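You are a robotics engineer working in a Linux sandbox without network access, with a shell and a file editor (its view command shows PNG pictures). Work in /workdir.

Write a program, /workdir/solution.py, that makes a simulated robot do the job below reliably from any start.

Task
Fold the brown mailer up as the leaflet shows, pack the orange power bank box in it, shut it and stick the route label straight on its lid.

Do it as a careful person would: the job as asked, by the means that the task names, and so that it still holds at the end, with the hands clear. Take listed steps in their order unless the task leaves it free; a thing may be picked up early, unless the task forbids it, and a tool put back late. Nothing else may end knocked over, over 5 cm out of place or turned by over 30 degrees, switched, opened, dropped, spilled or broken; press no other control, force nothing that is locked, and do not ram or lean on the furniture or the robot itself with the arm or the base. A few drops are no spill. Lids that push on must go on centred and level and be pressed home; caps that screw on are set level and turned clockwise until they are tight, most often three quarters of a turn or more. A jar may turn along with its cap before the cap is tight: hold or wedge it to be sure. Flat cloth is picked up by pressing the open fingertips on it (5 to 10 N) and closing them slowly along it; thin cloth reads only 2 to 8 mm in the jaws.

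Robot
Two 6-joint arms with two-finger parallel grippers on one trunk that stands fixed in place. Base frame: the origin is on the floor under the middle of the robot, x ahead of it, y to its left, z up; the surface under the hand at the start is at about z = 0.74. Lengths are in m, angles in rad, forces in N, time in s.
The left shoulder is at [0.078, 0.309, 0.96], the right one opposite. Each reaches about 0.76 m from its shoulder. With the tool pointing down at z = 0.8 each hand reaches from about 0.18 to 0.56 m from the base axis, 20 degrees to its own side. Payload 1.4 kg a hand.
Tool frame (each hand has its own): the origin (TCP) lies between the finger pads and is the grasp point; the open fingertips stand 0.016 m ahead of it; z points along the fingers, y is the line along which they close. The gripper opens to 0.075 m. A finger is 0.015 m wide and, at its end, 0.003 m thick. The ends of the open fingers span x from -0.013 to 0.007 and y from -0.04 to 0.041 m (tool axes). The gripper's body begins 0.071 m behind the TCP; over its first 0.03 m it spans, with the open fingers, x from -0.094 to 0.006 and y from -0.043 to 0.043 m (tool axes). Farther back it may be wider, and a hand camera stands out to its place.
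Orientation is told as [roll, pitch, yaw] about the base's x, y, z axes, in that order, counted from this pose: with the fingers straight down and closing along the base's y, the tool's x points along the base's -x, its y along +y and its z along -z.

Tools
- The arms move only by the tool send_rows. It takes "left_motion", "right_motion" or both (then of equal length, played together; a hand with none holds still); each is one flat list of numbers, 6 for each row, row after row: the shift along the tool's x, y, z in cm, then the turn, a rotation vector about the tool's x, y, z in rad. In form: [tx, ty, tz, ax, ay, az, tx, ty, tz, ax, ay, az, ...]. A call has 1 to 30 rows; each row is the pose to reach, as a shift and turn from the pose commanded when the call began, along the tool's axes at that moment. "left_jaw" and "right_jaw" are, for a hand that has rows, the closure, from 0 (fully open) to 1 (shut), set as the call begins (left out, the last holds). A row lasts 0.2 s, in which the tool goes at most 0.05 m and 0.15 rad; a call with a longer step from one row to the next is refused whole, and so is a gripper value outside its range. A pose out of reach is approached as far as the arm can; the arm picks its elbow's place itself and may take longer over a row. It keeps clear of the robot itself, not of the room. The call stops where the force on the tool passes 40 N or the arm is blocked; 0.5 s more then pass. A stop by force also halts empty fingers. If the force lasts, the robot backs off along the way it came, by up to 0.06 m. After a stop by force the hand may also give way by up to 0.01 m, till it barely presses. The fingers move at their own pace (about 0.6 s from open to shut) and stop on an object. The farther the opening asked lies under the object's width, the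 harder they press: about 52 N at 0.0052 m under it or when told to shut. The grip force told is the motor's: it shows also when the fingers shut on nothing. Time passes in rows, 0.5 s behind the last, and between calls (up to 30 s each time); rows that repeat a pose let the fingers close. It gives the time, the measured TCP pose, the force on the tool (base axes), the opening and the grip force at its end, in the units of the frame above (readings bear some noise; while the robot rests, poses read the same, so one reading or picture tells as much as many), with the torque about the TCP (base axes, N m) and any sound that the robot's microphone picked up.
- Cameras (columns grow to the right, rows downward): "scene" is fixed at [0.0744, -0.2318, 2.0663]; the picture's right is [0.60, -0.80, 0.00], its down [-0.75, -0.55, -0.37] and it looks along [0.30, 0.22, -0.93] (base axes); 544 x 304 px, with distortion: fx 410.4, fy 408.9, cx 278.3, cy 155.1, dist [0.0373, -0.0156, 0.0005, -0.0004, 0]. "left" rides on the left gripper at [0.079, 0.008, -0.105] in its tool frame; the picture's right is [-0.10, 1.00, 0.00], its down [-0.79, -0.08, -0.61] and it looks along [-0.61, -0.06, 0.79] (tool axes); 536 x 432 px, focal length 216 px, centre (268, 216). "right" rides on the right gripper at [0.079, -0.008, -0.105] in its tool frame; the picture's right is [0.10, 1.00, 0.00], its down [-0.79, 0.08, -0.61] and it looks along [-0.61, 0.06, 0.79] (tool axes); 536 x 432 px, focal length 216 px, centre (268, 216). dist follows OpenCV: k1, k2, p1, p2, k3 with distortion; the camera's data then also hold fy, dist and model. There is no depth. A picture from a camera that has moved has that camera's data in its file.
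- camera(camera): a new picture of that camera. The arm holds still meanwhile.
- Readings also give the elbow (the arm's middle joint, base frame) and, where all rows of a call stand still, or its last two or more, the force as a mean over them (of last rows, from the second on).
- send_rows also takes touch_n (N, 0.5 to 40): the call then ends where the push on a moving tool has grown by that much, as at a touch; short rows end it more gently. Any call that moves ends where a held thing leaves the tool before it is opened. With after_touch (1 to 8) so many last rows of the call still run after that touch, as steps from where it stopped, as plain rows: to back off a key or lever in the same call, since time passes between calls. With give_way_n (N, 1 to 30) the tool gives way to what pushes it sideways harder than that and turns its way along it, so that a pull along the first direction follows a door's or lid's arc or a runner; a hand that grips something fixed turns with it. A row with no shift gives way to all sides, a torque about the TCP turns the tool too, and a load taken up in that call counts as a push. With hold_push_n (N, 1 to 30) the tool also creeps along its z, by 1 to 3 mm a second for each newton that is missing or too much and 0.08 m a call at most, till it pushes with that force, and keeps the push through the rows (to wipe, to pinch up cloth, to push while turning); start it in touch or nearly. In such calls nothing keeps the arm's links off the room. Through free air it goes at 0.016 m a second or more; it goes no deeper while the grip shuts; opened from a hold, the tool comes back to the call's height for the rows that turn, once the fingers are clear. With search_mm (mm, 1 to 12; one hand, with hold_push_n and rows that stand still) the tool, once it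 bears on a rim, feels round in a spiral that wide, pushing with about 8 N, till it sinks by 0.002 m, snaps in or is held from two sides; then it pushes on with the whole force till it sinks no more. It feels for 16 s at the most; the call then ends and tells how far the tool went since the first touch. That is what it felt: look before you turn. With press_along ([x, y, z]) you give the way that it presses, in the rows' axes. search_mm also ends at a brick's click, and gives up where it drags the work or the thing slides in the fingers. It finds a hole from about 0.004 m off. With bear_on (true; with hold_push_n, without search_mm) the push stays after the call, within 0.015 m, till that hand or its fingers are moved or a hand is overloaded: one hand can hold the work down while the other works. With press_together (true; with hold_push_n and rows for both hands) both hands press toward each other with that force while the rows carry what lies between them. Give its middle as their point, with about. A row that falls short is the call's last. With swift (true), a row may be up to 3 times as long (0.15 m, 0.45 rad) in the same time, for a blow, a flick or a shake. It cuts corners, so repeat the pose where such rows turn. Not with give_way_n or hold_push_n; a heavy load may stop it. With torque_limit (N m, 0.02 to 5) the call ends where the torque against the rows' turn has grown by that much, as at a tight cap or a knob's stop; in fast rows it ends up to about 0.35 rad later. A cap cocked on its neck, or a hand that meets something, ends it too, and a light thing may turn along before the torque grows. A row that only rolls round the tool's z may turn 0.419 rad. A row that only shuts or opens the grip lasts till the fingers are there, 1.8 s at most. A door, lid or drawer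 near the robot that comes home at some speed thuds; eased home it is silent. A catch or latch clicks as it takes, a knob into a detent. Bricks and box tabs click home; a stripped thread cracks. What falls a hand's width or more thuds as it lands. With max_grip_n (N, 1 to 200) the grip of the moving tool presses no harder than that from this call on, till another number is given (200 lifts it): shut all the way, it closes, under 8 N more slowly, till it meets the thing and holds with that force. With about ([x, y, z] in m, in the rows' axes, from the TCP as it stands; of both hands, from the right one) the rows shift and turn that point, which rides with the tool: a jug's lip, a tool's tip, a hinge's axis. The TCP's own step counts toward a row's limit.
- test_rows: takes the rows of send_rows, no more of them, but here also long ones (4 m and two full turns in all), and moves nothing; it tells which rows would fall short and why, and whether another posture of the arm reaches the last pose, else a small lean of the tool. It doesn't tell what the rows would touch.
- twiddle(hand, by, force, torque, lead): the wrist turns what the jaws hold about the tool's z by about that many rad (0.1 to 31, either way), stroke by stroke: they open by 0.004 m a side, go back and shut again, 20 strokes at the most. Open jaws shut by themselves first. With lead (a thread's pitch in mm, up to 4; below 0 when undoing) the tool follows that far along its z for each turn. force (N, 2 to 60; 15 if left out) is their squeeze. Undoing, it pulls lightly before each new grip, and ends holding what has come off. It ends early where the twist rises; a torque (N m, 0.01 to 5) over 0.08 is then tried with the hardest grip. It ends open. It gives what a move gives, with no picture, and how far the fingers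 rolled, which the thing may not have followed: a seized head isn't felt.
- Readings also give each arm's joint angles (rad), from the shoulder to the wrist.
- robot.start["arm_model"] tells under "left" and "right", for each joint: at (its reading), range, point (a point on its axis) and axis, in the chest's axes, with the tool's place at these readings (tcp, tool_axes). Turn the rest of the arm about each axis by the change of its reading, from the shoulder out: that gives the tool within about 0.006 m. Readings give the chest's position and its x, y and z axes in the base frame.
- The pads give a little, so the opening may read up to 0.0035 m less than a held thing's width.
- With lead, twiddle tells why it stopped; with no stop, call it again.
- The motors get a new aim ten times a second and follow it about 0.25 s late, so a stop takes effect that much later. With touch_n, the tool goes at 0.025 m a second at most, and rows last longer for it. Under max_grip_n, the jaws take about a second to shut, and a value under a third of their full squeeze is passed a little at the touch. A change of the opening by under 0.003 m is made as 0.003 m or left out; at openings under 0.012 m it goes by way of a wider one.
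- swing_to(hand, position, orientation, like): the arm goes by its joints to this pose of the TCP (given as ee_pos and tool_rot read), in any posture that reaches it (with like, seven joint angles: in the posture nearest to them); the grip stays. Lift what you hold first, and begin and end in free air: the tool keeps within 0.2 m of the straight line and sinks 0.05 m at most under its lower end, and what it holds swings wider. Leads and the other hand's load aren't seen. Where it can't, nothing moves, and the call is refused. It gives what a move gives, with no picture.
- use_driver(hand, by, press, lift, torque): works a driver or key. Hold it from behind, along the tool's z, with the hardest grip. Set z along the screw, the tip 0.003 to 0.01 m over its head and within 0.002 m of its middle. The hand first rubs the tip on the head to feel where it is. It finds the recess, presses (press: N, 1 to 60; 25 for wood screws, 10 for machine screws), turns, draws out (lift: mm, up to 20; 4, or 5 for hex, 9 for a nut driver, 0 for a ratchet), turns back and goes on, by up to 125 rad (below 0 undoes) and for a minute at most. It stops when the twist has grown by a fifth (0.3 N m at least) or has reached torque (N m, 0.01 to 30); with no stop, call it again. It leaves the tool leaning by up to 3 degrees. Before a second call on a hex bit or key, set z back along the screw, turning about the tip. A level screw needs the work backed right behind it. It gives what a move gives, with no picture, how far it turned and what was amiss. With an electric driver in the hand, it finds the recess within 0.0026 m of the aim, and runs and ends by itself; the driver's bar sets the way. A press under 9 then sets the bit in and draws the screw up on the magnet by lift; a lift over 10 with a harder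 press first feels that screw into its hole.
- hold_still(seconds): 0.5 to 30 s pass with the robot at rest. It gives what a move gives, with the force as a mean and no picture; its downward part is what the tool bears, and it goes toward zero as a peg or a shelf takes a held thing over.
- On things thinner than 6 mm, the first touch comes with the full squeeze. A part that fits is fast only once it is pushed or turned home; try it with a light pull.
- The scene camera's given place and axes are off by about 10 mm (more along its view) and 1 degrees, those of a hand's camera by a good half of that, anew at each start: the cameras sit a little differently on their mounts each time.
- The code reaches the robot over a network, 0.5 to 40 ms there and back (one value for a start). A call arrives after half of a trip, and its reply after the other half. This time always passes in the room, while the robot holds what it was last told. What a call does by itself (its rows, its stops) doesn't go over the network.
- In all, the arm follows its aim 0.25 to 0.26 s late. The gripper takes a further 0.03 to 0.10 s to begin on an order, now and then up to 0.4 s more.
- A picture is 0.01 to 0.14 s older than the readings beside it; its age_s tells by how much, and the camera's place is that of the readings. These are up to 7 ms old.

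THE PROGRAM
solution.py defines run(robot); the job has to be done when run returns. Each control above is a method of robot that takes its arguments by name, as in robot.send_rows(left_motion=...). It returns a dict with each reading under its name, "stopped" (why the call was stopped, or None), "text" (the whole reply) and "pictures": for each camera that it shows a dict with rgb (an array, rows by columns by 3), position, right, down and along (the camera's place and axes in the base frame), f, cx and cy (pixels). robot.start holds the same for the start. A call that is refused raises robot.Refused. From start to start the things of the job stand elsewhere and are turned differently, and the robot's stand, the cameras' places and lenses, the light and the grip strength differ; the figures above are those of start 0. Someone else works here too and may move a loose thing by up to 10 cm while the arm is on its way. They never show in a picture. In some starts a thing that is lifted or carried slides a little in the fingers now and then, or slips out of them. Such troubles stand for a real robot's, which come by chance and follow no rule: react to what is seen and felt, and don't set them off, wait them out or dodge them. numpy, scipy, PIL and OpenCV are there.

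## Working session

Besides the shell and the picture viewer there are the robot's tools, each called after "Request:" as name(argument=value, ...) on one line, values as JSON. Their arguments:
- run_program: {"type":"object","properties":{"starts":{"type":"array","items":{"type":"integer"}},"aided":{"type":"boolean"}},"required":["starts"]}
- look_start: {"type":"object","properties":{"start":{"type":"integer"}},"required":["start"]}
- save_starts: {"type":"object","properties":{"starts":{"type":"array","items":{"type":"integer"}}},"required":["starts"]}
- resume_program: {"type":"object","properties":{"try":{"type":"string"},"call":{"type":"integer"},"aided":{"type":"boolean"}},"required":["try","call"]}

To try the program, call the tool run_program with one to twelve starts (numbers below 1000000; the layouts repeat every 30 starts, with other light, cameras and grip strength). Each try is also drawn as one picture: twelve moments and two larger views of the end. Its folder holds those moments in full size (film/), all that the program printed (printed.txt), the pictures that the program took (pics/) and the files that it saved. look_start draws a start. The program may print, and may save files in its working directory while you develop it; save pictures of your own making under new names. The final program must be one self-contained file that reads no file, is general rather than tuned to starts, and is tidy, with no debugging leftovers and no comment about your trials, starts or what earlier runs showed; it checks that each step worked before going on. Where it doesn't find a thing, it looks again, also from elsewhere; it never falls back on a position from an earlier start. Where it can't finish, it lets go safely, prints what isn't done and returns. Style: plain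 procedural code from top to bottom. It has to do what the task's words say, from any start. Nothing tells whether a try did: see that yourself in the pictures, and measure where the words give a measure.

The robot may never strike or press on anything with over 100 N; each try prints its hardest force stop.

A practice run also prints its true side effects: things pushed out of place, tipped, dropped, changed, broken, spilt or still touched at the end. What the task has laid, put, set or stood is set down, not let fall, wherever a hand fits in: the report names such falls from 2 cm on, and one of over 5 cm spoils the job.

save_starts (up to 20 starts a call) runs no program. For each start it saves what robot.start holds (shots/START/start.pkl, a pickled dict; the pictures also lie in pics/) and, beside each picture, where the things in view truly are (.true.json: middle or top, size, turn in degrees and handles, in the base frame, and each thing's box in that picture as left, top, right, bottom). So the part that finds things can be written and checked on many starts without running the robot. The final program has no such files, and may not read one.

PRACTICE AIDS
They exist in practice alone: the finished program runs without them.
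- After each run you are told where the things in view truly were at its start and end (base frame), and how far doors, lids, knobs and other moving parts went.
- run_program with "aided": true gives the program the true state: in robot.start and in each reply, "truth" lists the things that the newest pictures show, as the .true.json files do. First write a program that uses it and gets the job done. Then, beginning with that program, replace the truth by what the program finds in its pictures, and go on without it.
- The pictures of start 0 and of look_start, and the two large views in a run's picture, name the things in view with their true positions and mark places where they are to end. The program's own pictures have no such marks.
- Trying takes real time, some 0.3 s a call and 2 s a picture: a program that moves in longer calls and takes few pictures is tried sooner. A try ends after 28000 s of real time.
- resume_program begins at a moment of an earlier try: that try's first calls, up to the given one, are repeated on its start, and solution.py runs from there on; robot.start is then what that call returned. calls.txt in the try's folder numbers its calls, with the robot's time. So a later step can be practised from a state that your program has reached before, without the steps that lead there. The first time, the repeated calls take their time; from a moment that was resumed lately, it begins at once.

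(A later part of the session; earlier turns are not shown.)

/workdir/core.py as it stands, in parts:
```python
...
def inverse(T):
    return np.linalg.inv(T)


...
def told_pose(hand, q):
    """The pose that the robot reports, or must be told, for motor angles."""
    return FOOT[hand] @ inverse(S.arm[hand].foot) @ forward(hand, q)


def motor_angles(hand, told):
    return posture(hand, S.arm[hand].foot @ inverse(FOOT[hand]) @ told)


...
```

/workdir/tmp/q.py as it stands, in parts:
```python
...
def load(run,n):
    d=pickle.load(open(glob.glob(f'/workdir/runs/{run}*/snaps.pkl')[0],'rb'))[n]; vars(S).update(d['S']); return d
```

```bash
cd /workdir; cat src/l_*.py src/m_*.py; ls runs | tail -8; cat tmp/lg.sh
```

```text
# ---------------------------------------------------------------- the wings, the tuck flap and the lid
# One hand holds the lid by its tuck flap, and so folds that, while the other pushes a wing in.

LID = 99.7
# Shutting: the angles of the lid and the tuck flap, then how far up each the fingers bear, and how hard.
SHUTTING = ((25, 76, 46, 0, 31, 1.8), (44, 87, 46, 0, 31, 2.5), (50, 98, 46, 1.5, 32, 3), (53, 108, 46, 3.2, 34, 3.7),
            (54, 117, 46, 4.5, 36, 4), (61, 117, 46, 4.8, 35, 4), (68, 112, 46, 4.5, 33, 3.5))


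def aimed(m, hand, p, bearing, rise, roll, push=(0, 0, 0)):
    """A shut fingertip at p. The hand stands toward a bearing in the mailer's frame, and its wrist is rolled so far."""
    fingers = -rotated(m.box[:3, :3], cos(rise) * (cos(bearing) * X + sin(bearing) * Y) + sin(rise) * Z)
    wrist = p - fingers * (TIP[2] + LINKS[5, 2]) - S.arm[hand].foot[:3, 3]
    return way(p, pointing(fingers, np.cross(np.cross(Z, wrist), fingers), roll), push=push)


def tuck_way(m, along, side, lean, tuck, lid, press=0, height=28):
    """Gripping the tuck flap, with it and the lid at some angles, and pressing the mailer onto the table."""
    grip = way(along * Y + LID * ray(lid) + height * ray(lid + tuck), across(lid + tuck, side, lean),
               push=-press * (cos(lid) * X + 0.6 * sin(lid) * Z))
    return placed(crease_frame(m, 'lid'), [grip])[0]


def beside_tuck(m, along, side, lean, tuck, lid):
    return shifted(tuck_way(m, along, side, lean, tuck, lid, height=58), back=8 + np.abs(lean) / 3)


def tuck_ways(m, slant, lid, tuck, **grip):
    begin = m.folds['tuck'] + 1.2 * slant, m.folds['lid'] - 0.2 * slant
    ways = [beside_tuck(m, **grip, tuck=begin[0], lid=begin[1]), tuck_way(m, **grip, tuck=begin[0], lid=begin[1])]
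    for share in np.linspace(0, 1, 6):
        angles = mix(m.folds['tuck'] + slant, tuck, share), mix(m.folds['lid'], lid, share)
        press = np.minimum(min(6.5, 25 * share), 4.6 / np.maximum(0.3, sin(sum(angles))))
        ways.append(tuck_way(m, **grip, tuck=angles[0], lid=angles[1], press=press))
    return ways


def untuck_ways(m, last, lid, tuck, **grip):
    """Easing the tuck flap back before it is let go; the last time, the lid is pulled up on the way."""
    rest = 0.735 * tuck - 18
    angles = [(85, -3, 4.5), (68, 12, 3.5), (58, 28, 2), (62, 8, 1)] if last else [(rest + 20, lid, 4), (rest, lid, 0)]
    return [tuck_way(m, **grip, tuck=a, lid=b, press=press) for a, b, press in angles] + [
        beside_tuck(m, **grip, tuck=angles[-1][0], lid=angles[-1][1])]


def plan_tuck(m, mark):
    hand, last = OTHER[WORKER[mark]], m.folds['wing' + OPPOSITE[mark]] > 70

    def rooms(slant, **k):
        ways = tuck_ways(m, slant, **k)
        return [ease(hand, ways + untuck_ways(m, last, **k), 10, blocks_of(m, 'front', 'outer')),
                ease(hand, ways[:2], 60, blocks_of(m, 'wing', 'lid')),
                ease(hand, ways[-1:], 3, blocks_of(folded(m, {'lid': -16}), 'wing', 'lid'))]
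    return search(rooms, 14, along=(-35, 0, 35), side=[1, -1], lean=(-60, 0, 60), slant=(0, 5, 38), lid=(-22, -16, -10),
                  tuck=(104, 108, 112) if last else (60, 90, 105))


def wing_ways(m, mark, bearing_out, rise_out, roll_out, bearing, rise, roll):
    sign, T, begin = SIGN[mark], m.poses['lid'], min(m.folds['wing' + mark], 30)
    root = apply(T, [sign * 76.8, 162.5, 1.5])

    def toward(angle):
        return T[:3, :3] @ (sign * cos(angle) * X + sin(angle) * Z)

    def at(p, share, push=(0, 0, 0)):
        return aimed(m, WORKER[mark], root + p, 90 - sign * (90 + mix(bearing_out, bearing, share)),
                     mix(rise_out, rise, share), mix(roll_out, roll, share), push)

    return [at(far * toward(begin) + behind * toward(begin - 90), 0) for far, behind in ((85, 22), (40, 16))] + [
        at(37 * toward(angle) + 6 * toward(angle - 90), np.clip((angle - 30) / 110, 0, 1), toward(angle + 90) * angle / 70)
        for angle in [(begin + 40) / 2, *np.linspace(40, 155, 6)]]


def plan_wing(m, mark, holding):
    """`holding` is how the other hand holds the tuck flap."""
    m = folded(m, {name: holding[name] for name in ('lid', 'tuck')})
    around = (blocks_of(m, 'lid', 'tuck', 'outer', 'top', 'front'),
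              balls_at(OTHER[WORKER[mark]], tuck_ways(m, **holding)[-1], 3))
    return search(lambda **k: [ease(WORKER[mark], wing_ways(m, mark, **k), 0, *around) + 4], 14, bearing_out=(-25, -5, 8),
                  rise_out=(10, 30, 60), roll_out=(-110, 0, 110), bearing=(0, 20, 50), rise=(0, 20, 50), roll=(-110, 0, 110))


def fold_wing(mark):
    hand, holder, name = WORKER[mark], OTHER[WORKER[mark]], 'wing' + mark
    holding, last = agreed(plan_tuck(S.mailer, mark)), S.mailer.folds['wing' + OPPOSITE[mark]] > 70
    park(hand)
    ways = approach(holder, lambda m: tuck_ways(m, **holding), 60)
    move({holder: ways[:2]}, 60)
    move({holder: ways[2:3]}, 30, {holder: 25})
    grasp(holder, 25, 1, 6)
    move({holder: ways[3:]}, 70)
    held = S.mailer = folded(S.mailer, {name: holding[name] for name in ('lid', 'tuck')})
    k = agreed(plan_wing(S.mailer, mark, holding))
    reach(hand, wing_ways(S.mailer, mark, **k), 0)
    observe({'lid': (holding['lid'], 5)}, 7)
    ways = wing_ways(S.mailer, mark, **k)
    move({hand: ways[:5]}, 70)
    drive({hand: ways[5:] + ways[-1:]}, 10)
    wait(7)
    move({hand: [ways[7], ways[6], shifted(ways[5]), shifted(ways[5], 45 * SIGN[mark] * S.mailer.box[:3, 0])]}, 70)
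    ways = untuck_ways(held, last, **{name: value for name, value in holding.items() if name != 'slant'})
    move({holder: ways[:-1]}, 60)
    set_jaws(holder, 24, 200)
    S.arm[holder].busy = False
    move({holder: ways[-1:]})
    observe({name: (85, 20), 'tuck': (0.735 * holding['tuck'] - 17, 8), 'lid': (4 if last else -16, 7)}, 5, HANDS)


def lid_ways(m, bearing, rise, roll):
    """The left fingertip follows the lid down and keeps it from rising; at last it presses it home."""
    F = crease_frame(m, 'lid')
    steps = [(m.folds['lid'], 46, 0, 18)] + [(lid, far, push, 2.5 if push else 7) for lid, _, far, push, _, _ in SHUTTING]
    return [aimed(m, 'left', apply(F, 35 * Y + far * ray(lid) + off * ray(lid - 90)), bearing, rise, roll,
                  push * F[:3, :3] @ ray(lid + 90)) for lid, far, push, off in steps + [(79, 47, 4, 2.5), (90, 48, 8, 1.5)]]


def tuck_in_ways(m, bearing, rise, roll):
    """The right fingertip pulls the lid down by its tuck flap, and bends that in till it is past the front wall."""
    F, begin = crease_frame(m, 'lid'), (m.folds['lid'], m.folds['tuck'])
    steps = [(*begin, 33, 0, 22), (*begin, 31, 0, 5)] + [(lid, tuck, far, push, 4.5) for lid, tuck, _, _, far, push in SHUTTING]
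    ways = [aimed(m, 'right', apply(F, 15 * Y + LID * ray(lid) + far * ray(lid + tuck) + off * ray(lid + tuck - 90)),
                  bearing, rise, roll, push * F[:3, :3] @ ray(lid + tuck + 90)) for lid, tuck, far, push, off in steps]
    return ways + [shifted(ways[-1], 22 * Z - 30 * m.box[:3, 1])]


def plan_shutting(m):
    stages = [blocks_of(folded(m, {'lid': lid, 'tuck': tuck})) for lid, tuck in
              ((m.folds['lid'], m.folds['tuck']), SHUTTING[0][:2], SHUTTING[-2][:2], (90, 90))]

    def left_rooms(**k):
        ways = lid_ways(m, **k)
        return [ease('left', ways)] + [ease('left', [ways[i]], 0, blocks) for i, blocks in zip((0, 1, -4, -1), stages)]

    def right_rooms(**k):
        ways, others = tuck_in_ways(m, **k), lid_ways(m, **left.options)
        return [ease('right', ways)] + [ease('right', [ways[i]], 0, blocks, balls_at('left', others[j], 0))
                                        for i, j, blocks in zip((1, 2, -3), (0, 1, -4), stages)]

    left = search(left_rooms, bearing=(110, 170, 200), rise=(25, 50, 70), roll=(-110, 0, 110))
    right = search(right_rooms, bearing=(-50, -35, -20), rise=(38, 50, 65), roll=(-110, 0, 110))
    return SimpleNamespace(room=min(left.room, right.room), options=(left.options, right.options))


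def shut_lid():
    left, right = agreed(plan_shutting(S.mailer))
    reach('left', lid_ways(S.mailer, **left), 0)
    S.arm['left'].busy = True
    tucking = approach('right', lambda m: tuck_in_ways(m, **right), 0)
    following = lid_ways(S.mailer, **left)
    move({'left': following[:1], 'right': tucking[:2]}, 50)
    drive({'left': following[1:-2], 'right': tucking[2:-1]}, 10, 40)
    move({'left': following[-2:-1], 'right': tucking[-1:]}, 40)
    move({'left': following[-1:]}, 30)
    wait(8)
    move({'left': [shifted(following[-1], 45 * Z)]})
    S.arm['left'].busy = False
    observe({'lid': (88, 8), 'tuck': (88, 3)}, 10, HANDS)


def station_for_lid():
    def plan_wings(m, mark):
        m = folded(m, {'wing+': 90, 'tuck': 48, 'lid': -16}) if mark == '-' else m
        holding = plan_tuck(m, mark)
        return min(holding, plan_wing(m, mark, holding.options), key=lambda plan: plan.room)

    ready = {'wing+': 90, 'wing-': 90, 'tuck': 62, 'lid': 5}
    planners = [lambda m: plan_shutting(folded(m, ready)), lambda m: plan_label(folded(m, {**ready, 'lid': 90, 'tuck': 90}))]
    planners += [functools.partial(plan_wings, mark=mark) for mark in SIGN if S.mailer.folds['wing' + mark] < 70]
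    if not S.packed:
        planners.append(lambda m: best_hand(plan_packing, m)[1])
    return station(S.mailer, np.array([425, 130, -82]), planners)


def work_on_lid():
    if not S.packed or S.failed_step:
        goal = station_for_lid()
        if goal is not S.mailer.box:
            return attempt(carry_by_side, goal)
    if S.arm['left'].busy:
        return attempt(let_go, 'left', 30, 65)
    if not S.packed:
        return attempt(pack_bank)
    for mark in SIGN:
        if S.mailer.folds['wing' + mark] <= 70:
            return attempt(fold_wing, mark)
    attempt(shut_lid)


# ---------------------------------------------------------------- the label
# The right hand takes the label by its free end, sloping so that the far end meets the lid first. The left rubs it down.

SLOPE = 33
ON_LID = pose([21, -1, 61.5])       # in the mailer's frame, as the leaflet shows


def label_way(frame, bearing, side, depth, up, back=0, tilt=30):
    """The fingertips `depth` along a label from its free end, and `up` over it."""
    fingers, camera_side = sin(bearing) * X + cos(bearing) * Y, side * (cos(bearing) * X - sin(bearing) * Y)
    R = turn(X, -np.squeeze(tilt)) @ pointing(fingers, camera_side)
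    return placed(frame, [shifted(way((depth - LABEL[1]) * Y + up * Z, R), back=back)])[0]


def picking_ways(label, tilt, **k):
    return [label_way(label, **k, depth=depth, up=up + 12 * cos(tilt), tilt=tilt) for depth, up in ((-12, -6.4), (14, -6.4), (14, 55))]


def laying_way(frame, slope, up=0, back=0, **k):
    """Holding the label at a slope, with its far end where it belongs."""
    return label_way(frame, **k, depth=74 - 64 * cos(slope), up=64 * sin(slope) + up, back=back)


def rubbing_ways(m, x, y, bearing, rise, roll):
    ways = [aimed(m, 'left', apply(m.box, [x, y, ON_LID[2, 3] + up]), bearing, rise, roll, -press * Z)
            for up, press in ((9, 0), (0, 0), (0, 7), (9, 0))]
    return [shifted(ways[0], 20 * Z, 35)] + ways


def plan_label(m):
    label, frame = S.things['feeder'][0] @ inverse(FEEDER_AT), m.box @ ON_LID
    holding = search(lambda tilt, **k: [ease('right', picking_ways(label, tilt, **k), 24, at='feeder'), ease('right', [
        laying_way(frame, *how, **k) for how in ((SLOPE, 30), (8, 0), (8, 4, 35))], 10)],
        tilt=(30, 30, 50), bearing=(-28, 0, 28), side=[1, -1])
    tilt = holding.options.pop('tilt')
    other = balls_at('right', laying_way(frame, 8, 4, **holding.options), 12)
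    rubbing = search(lambda **k: [ease('left', rubbing_ways(m, 21, 20, **k) + rubbing_ways(m, 21, 7, **k), 0, blocks_of(m), other) + 5,
                                  ease('left', rubbing_ways(m, 37, -28, **k)) + 5],
                     bearing=(100, 160, 200), rise=(45, 70, 85), roll=(-110, 0, 110))
    return SimpleNamespace(room=min(holding.room, rubbing.room), options=(tilt, holding.options, rubbing.options))


def see_label(near, stages):
    """Look at the label from over it with the left camera."""
    postures = looks_at('left', near[:3, 3], 170, 260, 50)
    cameras = (forward('left', postures) @ S.arm['left'].mount)[:, :3, 3]
    corners = apply(near, LABEL * [(1, 1, 0), (1, -1, 0), (-1, 1, 0), (-1, -1, 0)])
    costs = [hidden(eye, corners, balls_now('right')).sum() - 2 * unit(eye - near[:3, 3])[2] for eye in cameras]
    for i in np.argsort(costs + 0.1 * np.linalg.norm(postures - S.arm['left'].q, axis=1))[:2]:
        travel('left', postures[i], 0)
        seen = find_label(look('left'), near, stages)
        if seen is not None:
            return seen
    raise Failed('the label is not to be seen')


def stick_label():
    tilt, k, rubbing = agreed(plan_label(S.mailer))
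    label = S.things['feeder'][0] @ inverse(FEEDER_AT)
    postures = looks_at('right', label[:3, 3], 150, 230, 50)
    begin = posture('right', pose_of(picking_ways(label, tilt, **k)[0]))
    travel('right', postures[np.linalg.norm(postures - begin, axis=1).argmin()], 24)
    label = find_label(look('right'), label, [(21, 3, 9, 3), (3, 0.5, 3, 0.5)])
    if label is None:
        S.things['feeder'] = (find(find_feeder, 'the label feeder') @ FEEDER_AT, FEEDER)
        raise Failed('the label is not where it was')
    S.things['feeder'] = (label @ FEEDER_AT, FEEDER)
    ways = reach('right', picking_ways(label, tilt, **k), 24)
    settle('right')
    move({'right': ways[1:2]}, 40)
    settle('right')
    grasp('right', 15, -1, 3)
    move({'right': ways[2:]}, 40)
    sloping = pose([0, 37 - 37 * cos(SLOPE), 37 * sin(SLOPE)], turn(X, -SLOPE))
    held = inverse(pose_of(laying_way(np.eye(4), SLOPE, **k))) @ sloping
    S.arm['right'].load = np.c_[apply(held, [(-15, 18, 0), (15, 18, 0)]), [24, 24]]
    approach('right', lambda m: [laying_way(m.box @ ON_LID, SLOPE, 30, **k)], None)
    settle('right')
    held = inverse(tool_pose('right')) @ see_label(tool_pose('right') @ held, [(15, 3, 15, 3), (3, 0.5, 3, 0.5)])
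    observe()
    frame = S.mailer.box @ ON_LID @ sloping @ inverse(pose_of(laying_way(np.eye(4), SLOPE, **k)) @ held)
    frame = pose([*frame[:2, 3], TABLE + ON_LID[2, 3]], turn(Z, yaw_of(frame)))
    S.arm['right'].load = NO_LOAD
    move({'right': [laying_way(frame, SLOPE, 12, **k)]}, 40)
    settle('right')
    reach('left', rubbing_ways(S.mailer, 21, 20, **rubbing), 0)
    S.labelled = True
    move({'right': [laying_way(frame, slope, **k) for slope in (SLOPE, 28, 21, 14, 8)]}, 30)
    move({'left': rubbing_ways(S.mailer, 21, 20, **rubbing) + rubbing_ways(S.mailer, 21, 7, **rubbing)[1:4]}, 40)
    move({'right': [laying_way(frame, 8, 4, **k)]}, jaws={'right': 12}, max_grip_n=200)
    S.arm['right'].busy = False
    wait(0.5)
    move({'right': [laying_way(frame, 8, 4, 35, **k)]}, 30)
    move({'left': rubbing_ways(S.mailer, 21, 7, **rubbing)[1::-1]})


def rub_label():
    rubbing = agreed(plan_label(S.mailer))[2]
    for hand in HANDS:
        park(hand)
    observe()
    dabs = [rubbing_ways(S.mailer, 21 + x, y, **rubbing) for y in (-28, -5, 24) for x in (-16, 16)]
    reach('left', dabs[0], 0)
    move({'left': [w for ways in dabs for w in ways[1:]] + dabs[-1][:1]}, 60)
    S.rubbed = True


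074_start22
075_start10
075_start22
075_start4
076_start1
076_start13
076_start23
076_start4
# lg.sh run start from to
awk -v a=$3 -v b=$4 '{n=($1=="=="||$1=="!!"||$1=="obs")?$2:$1; if(n+0>0)c=n+0; if(c>=a&&c<=b)print}' /workdir/runs/$1_start$2/log.txt | sed -E 's/>(reach|approach|travel|observe|take_best_view)//g; s/>move//; s/^ +//' | cut -c1-${5:-170}
```

```bash
cd /workdir; ls runs/076_start4 runs/076_start1; bash tmp/lg.sh 076 4 276 360 200
```

```text
runs/076_start1:
calls.txt
core.py
film
film.png
log.txt
moves.pkl
pics
pics.pkl
printed.txt
snaps.pkl
solution.py

runs/076_start4:
badcal.pkl
calls.txt
core.py
film
film.png
log.txt
moves.pkl
pics
pics.pkl
printed.txt
snaps.pkl
solution.py
276 carry_by_front:1615>let_go r(25,-49,82)e(2,-0,-6)g44/0 
277 carry_by_front:1616 r(7,-59,179)e(-1,-0,-4)g44/0 
obs 280 slr err(1,-0,0) 
== 280 fold_ear front ear- at (410,16,-85) t=535 cpu=51
281 fold_ear:1872>hold>seize r(53,-65,74)e(-4,-2,-5)g44/0 
obs 284 slr err(1,0,0) 
285 fold_ear:1872>hold>seize r(54,-62,32)e(-7,-3,-5)g44/0 
286 fold_ear:1872>hold>seize>grasp>set_jaws r(53,-56,33)e(-3,-1,-5)g3/27 box(-0,-3,-0)
287 fold_ear:1872>hold>seize>grasp>wait 
288 fold_ear:1872>hold r(53,-50,34)e(0,1,-4)g3/27 fr=90 ba=82 box(-2,2,-0)
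plan 25 rise_out=52 rise=55 lean=0 roll_out=5 roll=22
289 fold_ear:1874 l(-157,-69,48)e(0,-0,-12)g0/38 
obs 292 slr err(0,-0,0) 
293 fold_ear:1875 l(-110,-32,5)e(-2,2,-14)g0/38 fe-=49 box(4,3,-1)
294 fold_ear:1876>drive l(-98,-25,6)e(-1,2,-14)g0/37 fe-=77
295 fold_ear:1876>drive l(-84,-23,11)e(0,1,-9)g0/37 fe-=106
296 fold_ear:1876>drive l(-70,-29,14)e(-3,-1,-6)g0/37 fe-=139
297 fold_ear:1876>drive l(-62,-38,14)e(-5,1,-5)g0/37 fe-=164
298 fold_ear:1876>drive l(-59,-34,15)e(-1,-2,-5)g0/37 fe-=158
299 fold_ear:1877>wait 
300 fold_ear:1878 l(-143,-19,24)e(2,2,-16)g0/37 fe-=92
301 fold_ear:1879 l(-110,20,71)e(1,1,-14)g0/37 
obs 304 slr err(-0,-1,0) 
== 304 fold_ear back ear- at (410,15,-85) t=573 cpu=52
plan 24 rise_out=52 rise=56 lean=14 roll_out=16 roll=31
305 fold_ear:1874 l(-152,96,43)e(3,1,-12)g0/37 
obs 308 slr err(-1,-1,0) 
309 fold_ear:1875 l(-106,26,8)e(-4,1,-16)g0/37 be-=62 box(-1,-3,2)
310 fold_ear:1876>drive l(-94,18,8)e(-6,1,-16)g0/37 be-=85
311 fold_ear:1876>drive l(-79,23,19)e(0,-2,-5)g0/37 ba=81 be-=112
312 fold_ear:1876>drive l(-70,30,21)e(3,2,-2)g0/37 ba=76 be-=131
313 fold_ear:1876>drive l(-58,45,26)e(11,0,3)g0/36 ba=70 be-=158
314 fold_ear:1876>drive l(-57,38,23)e(4,-2,0)g0/37 be-=150
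315 fold_ear:1877>wait be-=146
316 fold_ear:1878 l(-141,26,30)e(4,2,-14)g0/37 be-=84
317 fold_ear:1879 l(-84,-6,131)e(1,0,-15)g0/36 
obs 320 slr err(-0,-1,0) 
== 320 nudge_back at (409,15,-85) t=600 cpu=54
plan 18 rise=20 lean=8 roll=-15
321 nudge_back:1899 l(-128,90,29)e(5,3,-7)g0/37 
322 nudge_back:1900 l(-67,58,34)e(-1,1,-12)g0/37 fr=92 ba=93
323 nudge_back:1901>wait 
324 nudge_back:1902 l(-128,99,28)e(9,6,-8)g0/37 ba=87
obs 327 slr err(-0,1,0) 
== 327 roll_side - at (408,16,-84) t=612 cpu=54
plan 23 rise=40 lean_out=-0 lean=37
328 roll_side:1943 l(-233,-3,22)e(-2,1,-14)g0/37 
329 roll_side:1944 l(-227,-4,0)e(-3,0,-5)g0/37 
330 roll_side:1945>settle l(-226,-5,-0)e(-4,-1,-6)g0/37 
331 roll_side:1945>settle l(-226,-6,-1)e(-5,-1,-7)g0/37 
332 roll_side:1945>settle l(-224,-6,-1)e(-4,-3,-7)g0/37 
333 roll_side:1946 r(52,-57,64)e(-7,-6,-4)g3/27 fr=60 ba=83 box(2,-12,1) tilt17
334 roll_side:1947 l(-207,10,-2)e(3,11,-5)g0/37 box(3,4,-1) tilt16
335 roll_side:1948 r(52,-51,34)e(-6,-9,-4)g3/28 fr=91 ou-=4 to-=3 in-=2
obs 338 slr err(-0,1,-0) 
339 roll_side:1951 l(-122,-4,75)e(-5,-0,-17)g0/37 ou-=66 to-=5 in-=4
340 roll_side:1952 l(-103,-6,48)e(-7,-1,-16)g40/0 be-=91 ou-=90 to-=3 in-=2
341 roll_side:1953 l(-103,3,67)e(41,5,22)g40/0 L3:12 ba=81 fe-=113 be-=96 to-=76 box(29,21,-11)
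342 roll_side:1954 l(-103,4,67)e(43,1,37)g27/0 L4:10 fe-=111 to-=44
343 roll_side:1955>drive l(-106,5,63)e(44,2,46)g27/0 L4:11 
344 roll_side:1955>drive l(-105,4,64)e(43,1,47)g27/0 L4:18 
345 roll_side:1956 l(-96,9,67)e(48,-16,49)g0/41 fr=89 fe-=92 be-=88 ou-=86 to-=38
346 roll_side:1957>wait 
347 roll_side:1958 l(-102,13,64)e(49,-9,46)g0/41 ou-=82 to-=40
348 roll_side:1959>let_go>set_jaws l(-108,17,56)e(45,1,39)g26/0 fe-=96 be-=91 ou-=91 to-=37 box(-5,-4,4)
349 roll_side:1959>let_go l(-112,-49,61)e(8,10,-8)g26/0 fe-=92 be-=88 ou-=84 box(-2,-5,3)
350 roll_side:1962 l(-125,-27,97)e(3,0,-15)g26/0 be-=84 ou-=63
obs 353 slr err(-2,-1,0) to-36/61 in-0/126
== 353 nudge_back at (415,-8,-88) t=645 cpu=55
plan 16 rise=22 lean=7 roll=-14
354 nudge_back:1899 l(-123,86,35)e(7,-3,-7)g0/40 ou-=51
355 nudge_back:1900 l(-68,56,30)e(-2,4,-16)g0/41 fr=91 ba=93 be-=88 box(-4,-3,2)
356 nudge_back:1901>wait 
357 nudge_back:1902 l(-122,94,29)e(7,2,-13)g0/40 ba=87 be-=84
obs 360 slr err(-1,1,0) to-37/60 in-1/126
== 360 roll_side - at (413,-5,-86) t=658 cpu=56
plan 25 rise=40 lean_out=0 lean=38
```

```bash
cd /workdir; cat > tmp/mv.py <<'E'
import pickle,sys,numpy as np
np.set_printoptions(precision=0,suppress=True,linewidth=200)
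M=pickle.load(open(f'runs/{sys.argv[1]}/moves.pkl','rb'))
a,b=int(sys.argv[2]),int(sys.argv[3])
f=lambda v:' '.join('%5.0f'%x for x in v)
for m in M:
    if a<=m['n']<=b and (len(sys.argv)<5 or m['hand'][0]==sys.argv[4]):
        print(m['n'],m['hand'][0],m['rows'],'lead',f(m['lead']*1e3),'| lag',f((m['aim']+m['lead']-m['read'])*1e3),'| q',' '.join('%5.2f'%x for x in m['read']),'|',np.linalg.norm(m['push']).round(0),m['where'][:22])
E
python tmp/mv.py 076_start4 1 70 l | cut -c1-190; python tmp/mv.py 076_start4 280 345 l | cut -c1-190
```

```text
1 l 15 lead   -11   -26    19   -22   -23   -19 | lag    -4   -18    17    -7   -14   -19 | q -0.90  0.04  1.73  1.34  1.56 -0.36 | 0.0 measure_up:2417>calibr
10 l 30 lead    11    26   -19   -22   -23   -19 | lag   145   101   -80   -99   -34  -208 | q  0.20  0.57  1.45  0.76  1.42 -1.70 | 0.0 measure_up:2417>calibr
11 l 5 lead    11    26   -19   -22   -23   -19 | lag    -0    31   -38   -17   -17   -19 | q  0.35  0.64  1.41  0.68  1.41 -1.89 | 0.0 measure_up:2417>calibr
13 l 13 lead    11   -26    19   -22    23    19 | lag     6   -13     6   -26    20    16 | q  0.79  0.20  2.44  0.05  2.09 -1.63 | 0.0 measure_up:2417>calibr
15 l 16 lead   -11   -26   -19    22   -23    19 | lag    -9   -18   -23    27   -25    10 | q -0.04  0.19  2.32  0.48  0.82 -0.91 | 0.0 measure_up:2417>calibr
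17 l 22 lead    11    26   -19    22    23    19 | lag    -7    23   -20    24    20     6 | q  1.25  1.03  0.86  1.39  2.17 -0.82 | 0.0 measure_up:2417>calibr
19 l 13 lead   -11   -26    19   -22   -23    19 | lag     3   -29    28   -24   -18    15 | q  0.12  0.59  1.30  1.35  1.51 -0.72 | 0.0 measure_up:2417>calibr
21 l 15 lead    11   -26    19   -22    23    19 | lag     5   -28    28   -35    19    12 | q  0.61  0.14  2.29  0.21  1.62 -0.26 | 0.0 measure_up:2417>calibr
23 l 21 lead   -11    26   -19    22   -23    19 | lag    -6    -5    10     3   -16    16 | q  0.40  1.18  0.45  1.47  1.45  0.44 | 0.0 measure_up:2417>calibr
25 l 21 lead   -11   -26    19   -22   -23    19 | lag    -9   -31    13   -11   -20    14 | q -0.12  0.16  2.46  0.52  0.82  0.86 | 0.0 measure_up:2417>calibr
27 l 11 lead    11   -26   -19   -22    23    19 | lag    14   -25   -29   -10    26    27 | q  0.61  0.10  2.24  0.45  1.60  1.51 | 0.0 measure_up:2417>calibr
29 l 16 lead    11    26   -19    22    23    19 | lag     4    21   -13    23    18    16 | q  1.00  0.97  0.89  1.12  2.24  1.76 | 0.0 measure_up:2417>calibr
31 l 27 lead    -9   -26    21   -23   -22   -18 | lag    -2   -17    13   -14   -16   -17 | q -0.84  0.08  1.70  1.44  1.60 -0.38 | 0.0 measure_up:2417>calibr
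60 l 30 lead     9    26   -21   -23    22   -18 | lag   415   218  -141  -137   159  -421 | q  0.40  0.68  1.36  1.08  2.01 -1.57 | 0.0 measure_up:2417>calibr
61 l 11 lead     9    26   -21   -23    22   -18 | lag     3    35   -29   -22    22   -15 | q  0.81  0.86  1.25  0.97  2.15 -1.97 | 0.0 measure_up:2417>calibr
63 l 17 lead    -9   -26    21   -23   -22    18 | lag    -6   -14     6   -24   -22     7 | q  0.19  0.21  2.23  0.58  0.91 -1.90 | 0.0 measure_up:2417>calibr
65 l 20 lead     9    26   -21    23    22    18 | lag     8    25   -19    24    14    18 | q  0.29  0.97  1.09  1.39  1.08 -0.22 | 0.0 measure_up:2417>calibr
67 l 16 lead     9   -26    21   -23    22    18 | lag     5   -24    21   -31    20    11 | q  0.84  0.16  2.01  0.48  2.07 -0.16 | 0.0 measure_up:2417>calibr
69 l 12 lead    -9   -26    21   -23   -22    18 | lag    -8   -14     6   -15   -23    11 | q  0.19  0.02  2.42  0.29  0.96 -0.08 | 0.0 measure_up:2417>calibr
289 l 17 lead     8   -26    19   -24    24    16 | lag     2   -62    17    12    11     5 | q -0.03  0.48  2.35  0.36  0.94  1.48 | 0.0 fold_ear:1874>approach
293 l 9 lead     8    26   -19    24    24   -16 | lag     5   -15   -12    19    -1   -28 | q  0.13  0.72  2.14  0.23  0.98  1.59 | 1.0 fold_ear:1875>move
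294 l 2 lead     8    26   -19    24    24   -16 | lag    11   -15    -9    23    -2   -24 | q  0.16  0.74  2.08  0.25  0.99  1.55 | 1.0 fold_ear:1876>drive>mo
295 l 2 lead     8    26   -19    24    24   -16 | lag    16   -36     4    33    -1   -24 | q  0.20  0.74  2.05  0.26  0.99  1.52 | 2.0 fold_ear:1876>drive>mo
296 l 2 lead     8   -26   -19    24    24   -16 | lag    12   -71     2    38    -3   -23 | q  0.25  0.72  2.05  0.26  1.01  1.50 | 2.0 fold_ear:1876>drive>mo
297 l 2 lead     8   -26    19   -24    24    16 | lag    17   -68    36     4     4    11 | q  0.28  0.70  2.09  0.21  1.01  1.53 | 2.0 fold_ear:1876>drive>mo
298 l 1 lead     8    26   -19   -24    24    16 | lag    13   -24    11     1     6     8 | q  0.28  0.71  2.08  0.21  1.02  1.54 | 2.0 fold_ear:1876>drive>mo
300 l 7 lead    -8   -26   -19    24   -24   -16 | lag    -1   -71   -12    58   -24   -27 | q  0.02  0.67  2.09  0.38  0.96  1.40 | 0.0 fold_ear:1878>move
301 l 16 lead     8    26    19   -24    24   -16 | lag     8   -22    31   -16    17   -18 | q  0.36  0.35  2.23  0.03  1.59  0.93 | 0.0 fold_ear:1879>observe>
305 l 16 lead     8    26   -19    24    24    16 | lag     5    -9     5    27    11    10 | q -0.02  0.97  1.41  0.81  0.94  1.29 | 0.0 fold_ear:1874>approach
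309 l 10 lead     8   -26    19   -24    24    16 | lag    12   -67    35   -28     4    16 | q  0.11  0.79  1.95  0.27  0.99  1.53 | 1.0 fold_ear:1875>move
310 l 2 lead     8   -26    19   -24    24    16 | lag    10   -65    19   -19     1    11 | q  0.16  0.74  2.06  0.12  1.03  1.64 | 1.0 fold_ear:1876>drive>mo
311 l 2 lead     8   -26    19   -24    24    16 | lag     7   -68    25   -28    10    19 | q  0.21  0.69  2.12 -0.00  1.08  1.73 | 2.0 fold_ear:1876>drive>mo
312 l 2 lead     8   -26    19   -24    24    16 | lag    12   -67    21   -35    21    17 | q  0.25  0.68  2.15 -0.10  1.14  1.82 | 2.0 fold_ear:1876>drive>mo
313 l 2 lead     8    26   -19    24    24    16 | lag     7   -17    -5    20    19    15 | q  0.27  0.70  2.09 -0.10  1.16  1.84 | 2.0 fold_ear:1876>drive>mo
314 l 1 lead     8    26    19    24   -24   -16 | lag     4   -17    28    31   -22   -20 | q  0.28  0.71  2.10 -0.09  1.15  1.84 | 2.0 fold_ear:1876>drive>mo
316 l 7 lead    -8   -26   -19    24   -24   -16 | lag    -3   -70    -3    48   -24   -31 | q  0.03  0.68  2.06  0.24  0.99  1.50 | 0.0 fold_ear:1878>move
317 l 17 lead     8    26   -19   -24    24   -16 | lag     9   -14   -20    -3    21   -21 | q  0.46  0.30  1.90  0.55  1.55  0.48 | 0.0 fold_ear:1879>observe>
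321 l 20 lead     8    26   -19    24   -24   -16 | lag    13    -5    19    32   -19   -30 | q -0.03  1.48  0.72  1.26  0.36 -0.03 | 0.0 nudge_back:1899>reach>
322 l 9 lead     8   -26    19   -24   -24    16 | lag    20   -57    42    22    -9    -4 | q  0.10  1.22  1.27  0.66  0.34  0.34 | 3.0 nudge_back:1900>move
324 l 8 lead    -8    26   -19    24    24   -16 | lag     2    -7    27    42    16   -37 | q -0.04  1.48  0.72  1.25  0.38 -0.02 | 0.0 nudge_back:1902>move
328 l 12 lead    -8   -26    19   -24    24   -16 | lag    -5   -62    22    -1    13   -24 | q -0.23  0.85  1.78  0.76  0.74 -0.25 | 0.0 roll_side:1943>reach>t
329 l 3 lead     8    26    19   -24   -24    16 | lag    10     6    17   -20   -20     1 | q -0.21  0.91  1.79  0.67  0.72 -0.22 | 0.0 roll_side:1944>move
330 l 1 lead    10    -5    19    20    20    -1 | lag    12   -27    17    21    23   -16 | q -0.21  0.91  1.79  0.67  0.72 -0.22 | 0.0 roll_side:1945>settle
331 l 1 lead    11   -25   -15    23    23   -16 | lag    13   -46   -15    23    24   -30 | q -0.21  0.91  1.79  0.67  0.72 -0.23 | 0.0 roll_side:1945>settle
332 l 1 lead    13   -46   -15    24    26   -28 | lag     2   -61   -13    24    13   -36 | q -0.20  0.90  1.79  0.67  0.74 -0.23 | 0.0 roll_side:1945>settle
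334 l 4 lead     8   -26    19   -24   -24    16 | lag    37   -35    18   -12   -28     8 | q -0.14  0.88  1.84  0.51  0.72 -0.08 | 0.0 roll_side:1947>move
339 l 12 lead     8   -26    19   -24    24    16 | lag     6   -69    22   -26     7    24 | q  0.09  0.46  2.34 -0.22  0.82  0.55 | 1.0 roll_side:1951>move
340 l 3 lead     8    26    19   -24    24    16 | lag     8   -25    26   -34    18    18 | q  0.15  0.57  2.42 -0.53  0.88  0.68 | 1.0 roll_side:1952>move
341 l 14 lead     8    26   -19    24    24   -16 | lag    35    29    34   120   -80    -5 | q  0.65  0.48  2.09  0.02  2.07  0.60 | 3.0 roll_side:1953>move
342 l 3 lead     8    26   -19    24    24   -16 | lag    23    62    38   102  -104    -8 | q  0.67  0.50  2.06  0.04  2.14  0.59 | 3.0 roll_side:1954>move
343 l 2 lead    -8    26    19   -24    24   -16 | lag     3    80    65    42  -112    -2 | q  0.67  0.51  2.08 -0.00  2.15  0.58 | 2.0 roll_side:1955>drive>m
344 l 1 lead     8    26    19    24   -24    16 | lag    17    90    68    99  -180    31 | q  0.68  0.51  2.08 -0.00  2.15  0.58 | 2.0 roll_side:1955>drive>m
345 l 4 lead    -8   -26    19   -24    24   -16 | lag    -2    28    67    83   -85   -10 | q  0.67  0.50  2.10 -0.07  2.11  0.57 | 0.0 roll_side:1956>move
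```

```bash
cd /workdir; python tmp/mv.py 076_start4 70 290 l | cut -c1-180
```

```text
71 l 22 lead     9    26   -21    23    22    18 | lag     0    26   -20    21    20    14 | q  1.04  1.01  0.68  1.44  2.14  0.04 | 0.0 measure_up:2417>calibr
73 l 30 lead    -9    26    21   -23   -22    18 | lag   -73    30     7   -25  -103    93 | q -0.04  1.13  0.71  1.35  1.03  1.13 | 0.0 measure_up:2417>calibr
74 l 3 lead    -9    26    21   -23   -22    18 | lag     2    26    -5   -15   -21    14 | q -0.11  1.14  0.73  1.34  0.95  1.21 | 0.0 measure_up:2417>calibr
76 l 22 lead     9   -26    21   -23    22    18 | lag     6   -17     9   -24    18    13 | q  0.67  0.08  2.40  0.03  1.76  1.28 | 0.0 measure_up:2417>calibr
78 l 10 lead    -9   -26    21    23   -22    18 | lag   -11   -13    16    25   -23     8 | q -0.10 -0.09  2.66  0.10  1.04  1.50 | 0.0 measure_up:2417>calibr
80 l 24 lead     9    26   -21    23    22    18 | lag     3    30   -28    24    21    16 | q  0.97  1.01  0.81  1.14  2.21  1.73 | 0.0 measure_up:2417>calibr
82 l 27 lead    -8   -26    19   -24   -24   -16 | lag    -8   -24    27   -29   -18   -23 | q -0.82  0.08  1.70  1.44  1.59 -0.36 | 0.0 measure_up:2417>calibr
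111 l 13 lead     8    26   -19   -24    24    16 | lag    -4    27   -21   -30    17    11 | q -0.09  0.79  1.31  0.92  1.72  0.47 | 0.0 park_bank:2082>take_ba
113 l 7 lead    -8    26    19   -24   -24   -16 | lag    -5    26    14   -28   -16   -16 | q -0.11  0.89  1.42  0.72  1.71  0.44 | 0.0 park_bank:2082>take_ba
114 l 1 lead    -8    26    19   -24   -24   -16 | lag    -5    24     8   -16   -16   -14 | q -0.11  0.89  1.42  0.71  1.71  0.44 | 0.0 park_bank:2082>take_ba
116 l 11 lead    -8    26   -19    24   -24   -16 | lag    -5    24   -39    37   -19   -25 | q -0.52  0.97  1.18  0.84  1.62  0.06 | 0.0 park_bank:2083>move
117 l 2 lead    -8    26    19   -24   -24   -16 | lag    -4    18    14   -24   -15   -16 | q -0.52  1.00  1.18  0.81  1.62  0.05 | 0.0 park_bank:2084>set_ban
118 l 2 lead    -8    26    19   -24   -24   -16 | lag    -4    29    13   -30   -15   -16 | q -0.52  1.00  1.19  0.79  1.62  0.05 | 0.0 park_bank:2084>set_ban
119 l 1 lead    -8    26    19   -24   -24   -16 | lag    -4    28    14   -20   -15   -10 | q -0.52  1.00  1.19  0.78  1.62  0.04 | 0.0 park_bank:2084>set_ban
120 l 6 lead    -8   -26   -19    24   -24   -16 | lag    -5   -24   -34    39   -14   -11 | q -0.52  0.90  1.04  1.04  1.62  0.05 | 0.0 park_bank:2084>set_ban
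183 l 21 lead    -8    26    19    24    24    16 | lag     8   -30    59    11    23    14 | q  0.93  1.07  0.97  1.18  2.26  0.75 | 0.0 fold_front:1694>seize>
186 l 5 lead    -8   -26    19   -24    24   -16 | lag    -0   -80    53   -35    20   -14 | q  0.92  1.06  1.16  0.99  2.26  0.72 | 0.0 fold_front:1694>seize>
187 l 1 lead    -8   -26    19   -24    24   -16 | lag     5   -73    48   -42    -1    -0 | q  0.91  1.05  1.17  1.00  2.28  0.70 | 0.0 fold_front:1694>seize>
189 l 18 lead    -8    26    19   -24   -24    16 | lag    -7    -2    40    16   -12    29 | q  0.39  0.74  2.43 -0.89  1.15  0.79 | 2.0 fold_front:1695>move
191 l 13 lead     8    26   -19    24    24    16 | lag    11   -16     6    51    33    13 | q  0.80  0.71  1.74  0.41  1.99  0.64 | 1.0 fold_front:1697>move
192 l 1 lead     8    26   -19    24    24    16 | lag    11   -18     6    27    19    12 | q  0.80  0.71  1.74  0.44  2.00  0.64 | 1.0 fold_front:1698>let_go
193 l 4 lead     8   -26    19    24    24    16 | lag    13   -64    28    39    19    14 | q  0.85  0.57  1.77  0.55  2.02  0.69 | 0.0 fold_front:1698>let_go
194 l 5 lead     8    26   -19    24    24    16 | lag    14   -11    -5    31    26    13 | q  0.90  0.61  1.64  0.70  2.31  1.01 | 0.0 fold_front:1699>observ
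197 l 24 lead    -8    26    19   -24   -24   -16 | lag    -4     1     2    23   -34   -36 | q -0.66  0.71  2.06  0.41  0.49 -0.35 | 0.0 raise_back:1754>reach>
206 l 17 lead     8    26   -19   -24   -24    16 | lag    43     5     4     5   -28    -4 | q -0.13  0.97  2.01 -0.14  0.21  0.27 | 0.0 raise_back:1757>move
213 l 3 lead     8    26    19   -24    24    16 | lag    32   -20    21   -11   -19     8 | q -0.03  1.01  2.09 -0.47  0.27  0.54 | 1.0 raise_back:1763>drive>
214 l 2 lead     8   -26    19    24    24   -16 | lag    24   -73    25    49   -28    -5 | q  0.06  0.85  2.10 -0.26  0.40  0.42 | 2.0 raise_back:1763>drive>
215 l 2 lead     8   -26   -19    24    24   -16 | lag    29   -64   -11    55    -1     0 | q  0.12  0.76  2.10 -0.14  0.53  0.41 | 3.0 raise_back:1763>drive>
217 l 12 lead    -8   -26   -19    24    24   -16 | lag    -5   -63   -17    83    10   -50 | q -0.32  0.90  2.12 -0.04  0.28  0.09 | 0.0 raise_back:1765>move
224 l 9 lead     8    26   -19    24   -24   -16 | lag     5     3   -22    90   -25   -64 | q -0.28  0.99  1.83  0.60  0.28 -0.33 | 0.0 fold_back:1774>reach>t
230 l 9 lead     8   -26    19   -24    24    16 | lag    10   -70    17     1    13     7 | q  0.04  0.98  1.90  0.11  0.27  0.18 | 1.0 fold_back:1777>move
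231 l 2 lead     8   -26    19    24    24    16 | lag    17   -64    28    48     4    10 | q  0.08  0.91  1.92  0.12  0.39  0.23 | 2.0 fold_back:1778>drive>m
232 l 2 lead     8   -26    19    24    24    16 | lag    16   -60    28    44    10     8 | q  0.13  0.82  1.93  0.16  0.49  0.26 | 3.0 fold_back:1778>drive>m
233 l 2 lead     8   -26   -19    24    24    16 | lag    18   -58   -14    43    19     8 | q  0.19  0.78  1.93  0.20  0.61  0.30 | 4.0 fold_back:1778>drive>m
234 l 2 lead     8   -26   -19    24    24    16 | lag    20   -63     1    21    25    18 | q  0.24  0.76  1.89  0.26  0.74  0.32 | 5.0 fold_back:1778>drive>m
235 l 2 lead     8    26   -19    24    24    16 | lag    34    -7    -1    18    54    15 | q  0.28  0.75  1.87  0.30  0.83  0.35 | 5.0 fold_back:1778>drive>m
236 l 1 lead     8    26   -19    24    24    16 | lag    45    -0     5    -6    74    11 | q  0.30  0.76  1.84  0.34  0.90  0.37 | 6.0 fold_back:1778>drive>m
237 l 1 lead     8    26   -19   -24    24    16 | lag    54     7     5   -71    85     5 | q  0.32  0.76  1.83  0.35  0.94  0.38 | 6.0 fold_back:1780>drive>m
239 l 1 lead     8    26    19   -24    24   -16 | lag    55    14    45   -96    72   -27 | q  0.33  0.76  1.82  0.35  0.95  0.38 | 6.0 fold_back:1780>drive>m
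241 l 1 lead     8    26    19   -24   -24   -16 | lag    55    21    45  -115    22   -26 | q  0.34  0.76  1.83  0.35  0.95  0.37 | 6.0 fold_back:1780>drive>m
243 l 1 lead     8    26    19   -24   -24   -16 | lag    53    28    39  -120    19   -20 | q  0.34  0.76  1.83  0.33  0.94  0.37 | 6.0 fold_back:1780>drive>m
245 l 1 lead    -8    26   -19   -24   -24    16 | lag    41    28    -0  -120    26    12 | q  0.33  0.76  1.83  0.32  0.93  0.37 | 6.0 fold_back:1780>drive>m
247 l 16 lead    -8   -26   -19    24    24   -16 | lag    -6   -58   -16    82    17   -53 | q -0.05  0.84  1.82  0.59  0.37 -0.09 | 0.0 fold_back:1783>move
289 l 17 lead     8   -26    19   -24    24    16 | lag     2   -62    17    12    11     5 | q -0.03  0.48  2.35  0.36  0.94  1.48 | 0.0 fold_ear:1874>approach
```

```bash
cd /workdir; bash tmp/lg.sh 076 4 119 184 220; grep -n "stop" runs/076_start4/calls.txt | head; head -5 runs/076_start4/calls.txt
```

```text
119 park_bank:2084>set_bank_down>set_jaws l(341,443,9)e(0,0,1)g62/0 
120 park_bank:2084>set_bank_down l(341,443,92)e(0,-0,-4)g62/0 
== 121 pinch_front at (495,-10,40) t=264 cpu=35
plan 25 along=-28 side=-1 lean=17
122 pinch_front:1670>land r(-30,-73,34)e(-6,4,-1)g75/0 
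obs 124 sr err(-1,-0,-0) fr0/-0
125 pinch_front:1670>land r(-33,-76,6)e(-4,-2,-0)g75/0 
126 pinch_front:1670>land>settle r(-33,-74,1)e(-5,-0,-5)g75/0 
127 pinch_front:1670>land>settle r(-28,-75,3)e(-1,2,-3)g75/0 
128 pinch_front:1670>land>settle r(-33,-83,2)e(-0,-6,-4)g75/0 
129 pinch_front:1670>land r(-28,-81,5)e(3,-2,4)g75/0 L1:13 
130 pinch_front:1675 r(-28,-77,4)e(2,-1,2)g64/10 
131 pinch_front:1676 r(-27,-71,23)e(2,0,3)g62/1 L1:13 fr=35
132 pinch_front:1677>wait 
133 pinch_front:1678 r(-27,-85,80)e(8,-7,4)g75/0 fr=15
134 pinch_front:1679 r(-15,-84,53)e(-0,-1,1)g75/0 
obs 136 sr err(-1,-1,0) fr15/14
== 136 pinch_front at (494,-11,40) t=289 cpu=35
plan 25 along=-28 side=-1 lean=17
137 pinch_front:1670>land r(-29,-78,47)e(0,-0,2)g75/0 
obs 139 sr err(-1,-0,0) fr15/15
140 pinch_front:1670>land r(-29,-79,8)e(1,-1,0)g75/0 
141 pinch_front:1670>land>settle r(-30,-79,5)e(0,-2,-3)g75/0 
142 pinch_front:1670>land>settle r(-31,-79,3)e(-1,-2,-4)g75/0 
143 pinch_front:1670>land>settle r(-31,-78,4)e(-1,-1,-4)g75/0 
144 pinch_front:1670>land r(-27,-77,6)e(1,1,3)g75/0 L1:14 
145 pinch_front:1675 r(-27,-75,5)e(0,2,2)g64/9 
146 pinch_front:1676 r(-28,-68,23)e(-1,3,2)g62/0 L1:14 fr=49
147 pinch_front:1677>wait 
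148 pinch_front:1678 r(-24,-80,82)e(5,-0,4)g75/0 fr=24
149 pinch_front:1679 r(-63,-102,91)e(-3,-0,-7)g75/0 
obs 151 sr err(-1,-1,-0) fr24/24
== 151 carry_by_front (410,60,0) at (493,-11,40) t=312 cpu=36
152 carry_by_front:1605>gather>land r(-30,-79,51)e(0,-2,0)g75/0 
obs 154 sr err(-1,-0,0) fr24/24
155 carry_by_front:1605>gather>land r(-32,-80,8)e(-1,-4,1)g75/0 
156 carry_by_front:1605>gather>land>settle r(-28,-80,7)e(2,-2,-0)g75/0 
157 carry_by_front:1605>gather>land>settle r(-35,-76,3)e(-6,-3,-5)g75/0 
158 carry_by_front:1605>gather>land>settle r(-22,-79,15)e(6,3,7)g75/0 
159 carry_by_front:1605>gather>land r(-29,-77,5)e(-1,0,2)g75/0 L1:10 
160 carry_by_front:1605>gather r(-29,-76,3)e(0,-2,-0)g74/0 
161 carry_by_front:1605>gather>set_jaws r(-30,-74,4)e(-3,2,1)g60/0 box(-0,3,-0)
162 carry_by_front:1605>gather r(-29,-74,4)e(-2,1,1)g60/0 
163 carry_by_front:1605>gather>set_jaws r(-30,-74,3)e(-4,2,0)g55/0 fr=27
164 carry_by_front:1605>gather r(-30,-74,2)e(-3,1,-1)g55/1 
165 carry_by_front:1605>gather>set_jaws r(-28,-76,4)e(-2,2,1)g48/6 fr=31 box(-1,3,-0)
166 carry_by_front:1605>gather r(-29,-75,4)e(0,-1,1)g48/5 
167 carry_by_front:1605>gather>set_jaws r(-29,-76,10)e(0,0,7)g38/4 fr=39
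168 carry_by_front:1605>gather r(-29,-74,10)e(6,-6,7)g38/5 
169 carry_by_front:1605>gather>set_jaws r(-28,-66,19)e(-1,5,16)g17/5 fr=66 box(2,7,1) stopped in row 1 (right hand): the held thing left the tool; the commanded pose is now the measured one
170 carry_by_front:1605>gather>set_jaws r(-29,-62,16)e(-4,7,13)g17/5 
171 carry_by_front:1605>gather r(-33,-59,4)e(-4,3,-0)g17/3 fr=70
172 carry_by_front:1605>gather>grasp>set_jaws r(-35,-50,4)e(-4,2,-0)g2/28 fr=86 ba=2 box(3,-10,-0) tilt2
173 carry_by_front:1605>gather>grasp>wait tilt2
174 carry_by_front:1607>carry r(-33,-51,6)e(0,1,1)g2/28 fr=88 box(-18,102,-40)
175 carry_by_front:1609>wait 
176 carry_by_front:1610>set_jaws r(-35,-82,7)e(-1,-19,2)g75/0 fr=51 ba=-0 box(1,11,-0)
177 carry_by_front:1613 r(-34,-75,75)e(1,2,-2)g75/0 
178 carry_by_front:1616 r(-69,-125,90)e(-5,1,-2)g75/0 
179 carry_by_front:1616>command_anew 
obs 181 sr err(-1,-0,-0) 
== 181 fold_front at (414,72,1) t=354 cpu=39
plan 25 along=-28 side=-1 lean=31
182 fold_front:1693>make_room>park r(-223,-569,235)e(2,-0,1)g75/0 
183 fold_front:1694>seize l(-23,-87,52)e(6,5,-16)g45/0 
1 3.6 s send_rows
2 4.3 s swing_to
3 7.7 s send_rows
4 8.5 s swing_to
5 8.5 s camera
```

```bash
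cd /workdir; cat > tmp/t_g.py <<'E'
import pickle,sys; sys.path.insert(0,'/workdir')
from core import *
sn=pickle.load(open('runs/076_start4/snaps.pkl','rb')); vars(S).update(sn[280]['S'])
M=[m for m in pickle.load(open('runs/076_start4/moves.pkl','rb')) if m['hand']=='left']
m0=[m for m in M if m['n']==120][0]
G=told_pose('left',m0['read'])@inverse(told_pose('left',m0['aim']+m0['lead']))
f=lambda v:' '.join('%5.0f'%x for x in v)
for m in M:
    if 183<=m['n']<=330 and np.linalg.norm(m['push'])==0:
        q=motor_angles('left',G@told_pose('left',m['aim']+m['lead']))
        print(m['n'],f(m['lead']*1e3),'|',f((q-m['read'])*1e3))
E
python tmp/t_g.py
```

```text
183    -8    26    19    24    24    16 |     1    29    16     8     6    14
186    -8   -26    19   -24    24   -16 |    -6   -22    14   -39     3   -11
187    -8   -26    19   -24    24   -16 |    -1   -15     9   -46   -18     3
193     8   -26    19    24    24    16 |     6    -9    15    15     4    20
194     8    26   -19    24    24    16 |     6    42   -20    12    10    18
197    -8    26    19   -24   -24   -16 |     0    48    14   -45   -20    -6
206     8    26   -19   -24   -24    16 |    47    69    -5   -90   -21    59
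217    -8   -26   -19    24    24   -16 |    -0    -2   -20    10    21   -11
224     8    26   -19    24   -24   -16 |     9    51   -21     9   -22    -9
247    -8   -26   -19    24    24   -16 |    -2    -6   -17    21    18   -19
289     8   -26    19   -24    24    16 |    11     6    14   -44    13    27
300    -8   -26   -19    24   -24   -16 |     5    -9   -19    16   -23    -9
301     8    26    19   -24    24   -16 |    10    46    24   -55    17    -5
305     8    26   -19    24    24    16 |     7    46    -8     0    12    24
316    -8   -26   -19    24   -24   -16 |     2    -8   -10     7   -21   -15
317     8    26   -19   -24    24   -16 |     7    39   -16   -40    16   -12
321     8    26   -19    24   -24   -16 |    14    58   -22     7   -21    -2
324    -8    26   -19    24    24   -16 |     3    57   -17    21    14   -12
328    -8   -26    19   -24    24   -16 |     0   -10    20   -45    17    -4
329     8    26    19   -24   -24    16 |    14    62     6   -60   -18    22
330    10    -5    19    20    20    -1 |    16    29     7   -18    26     4
```

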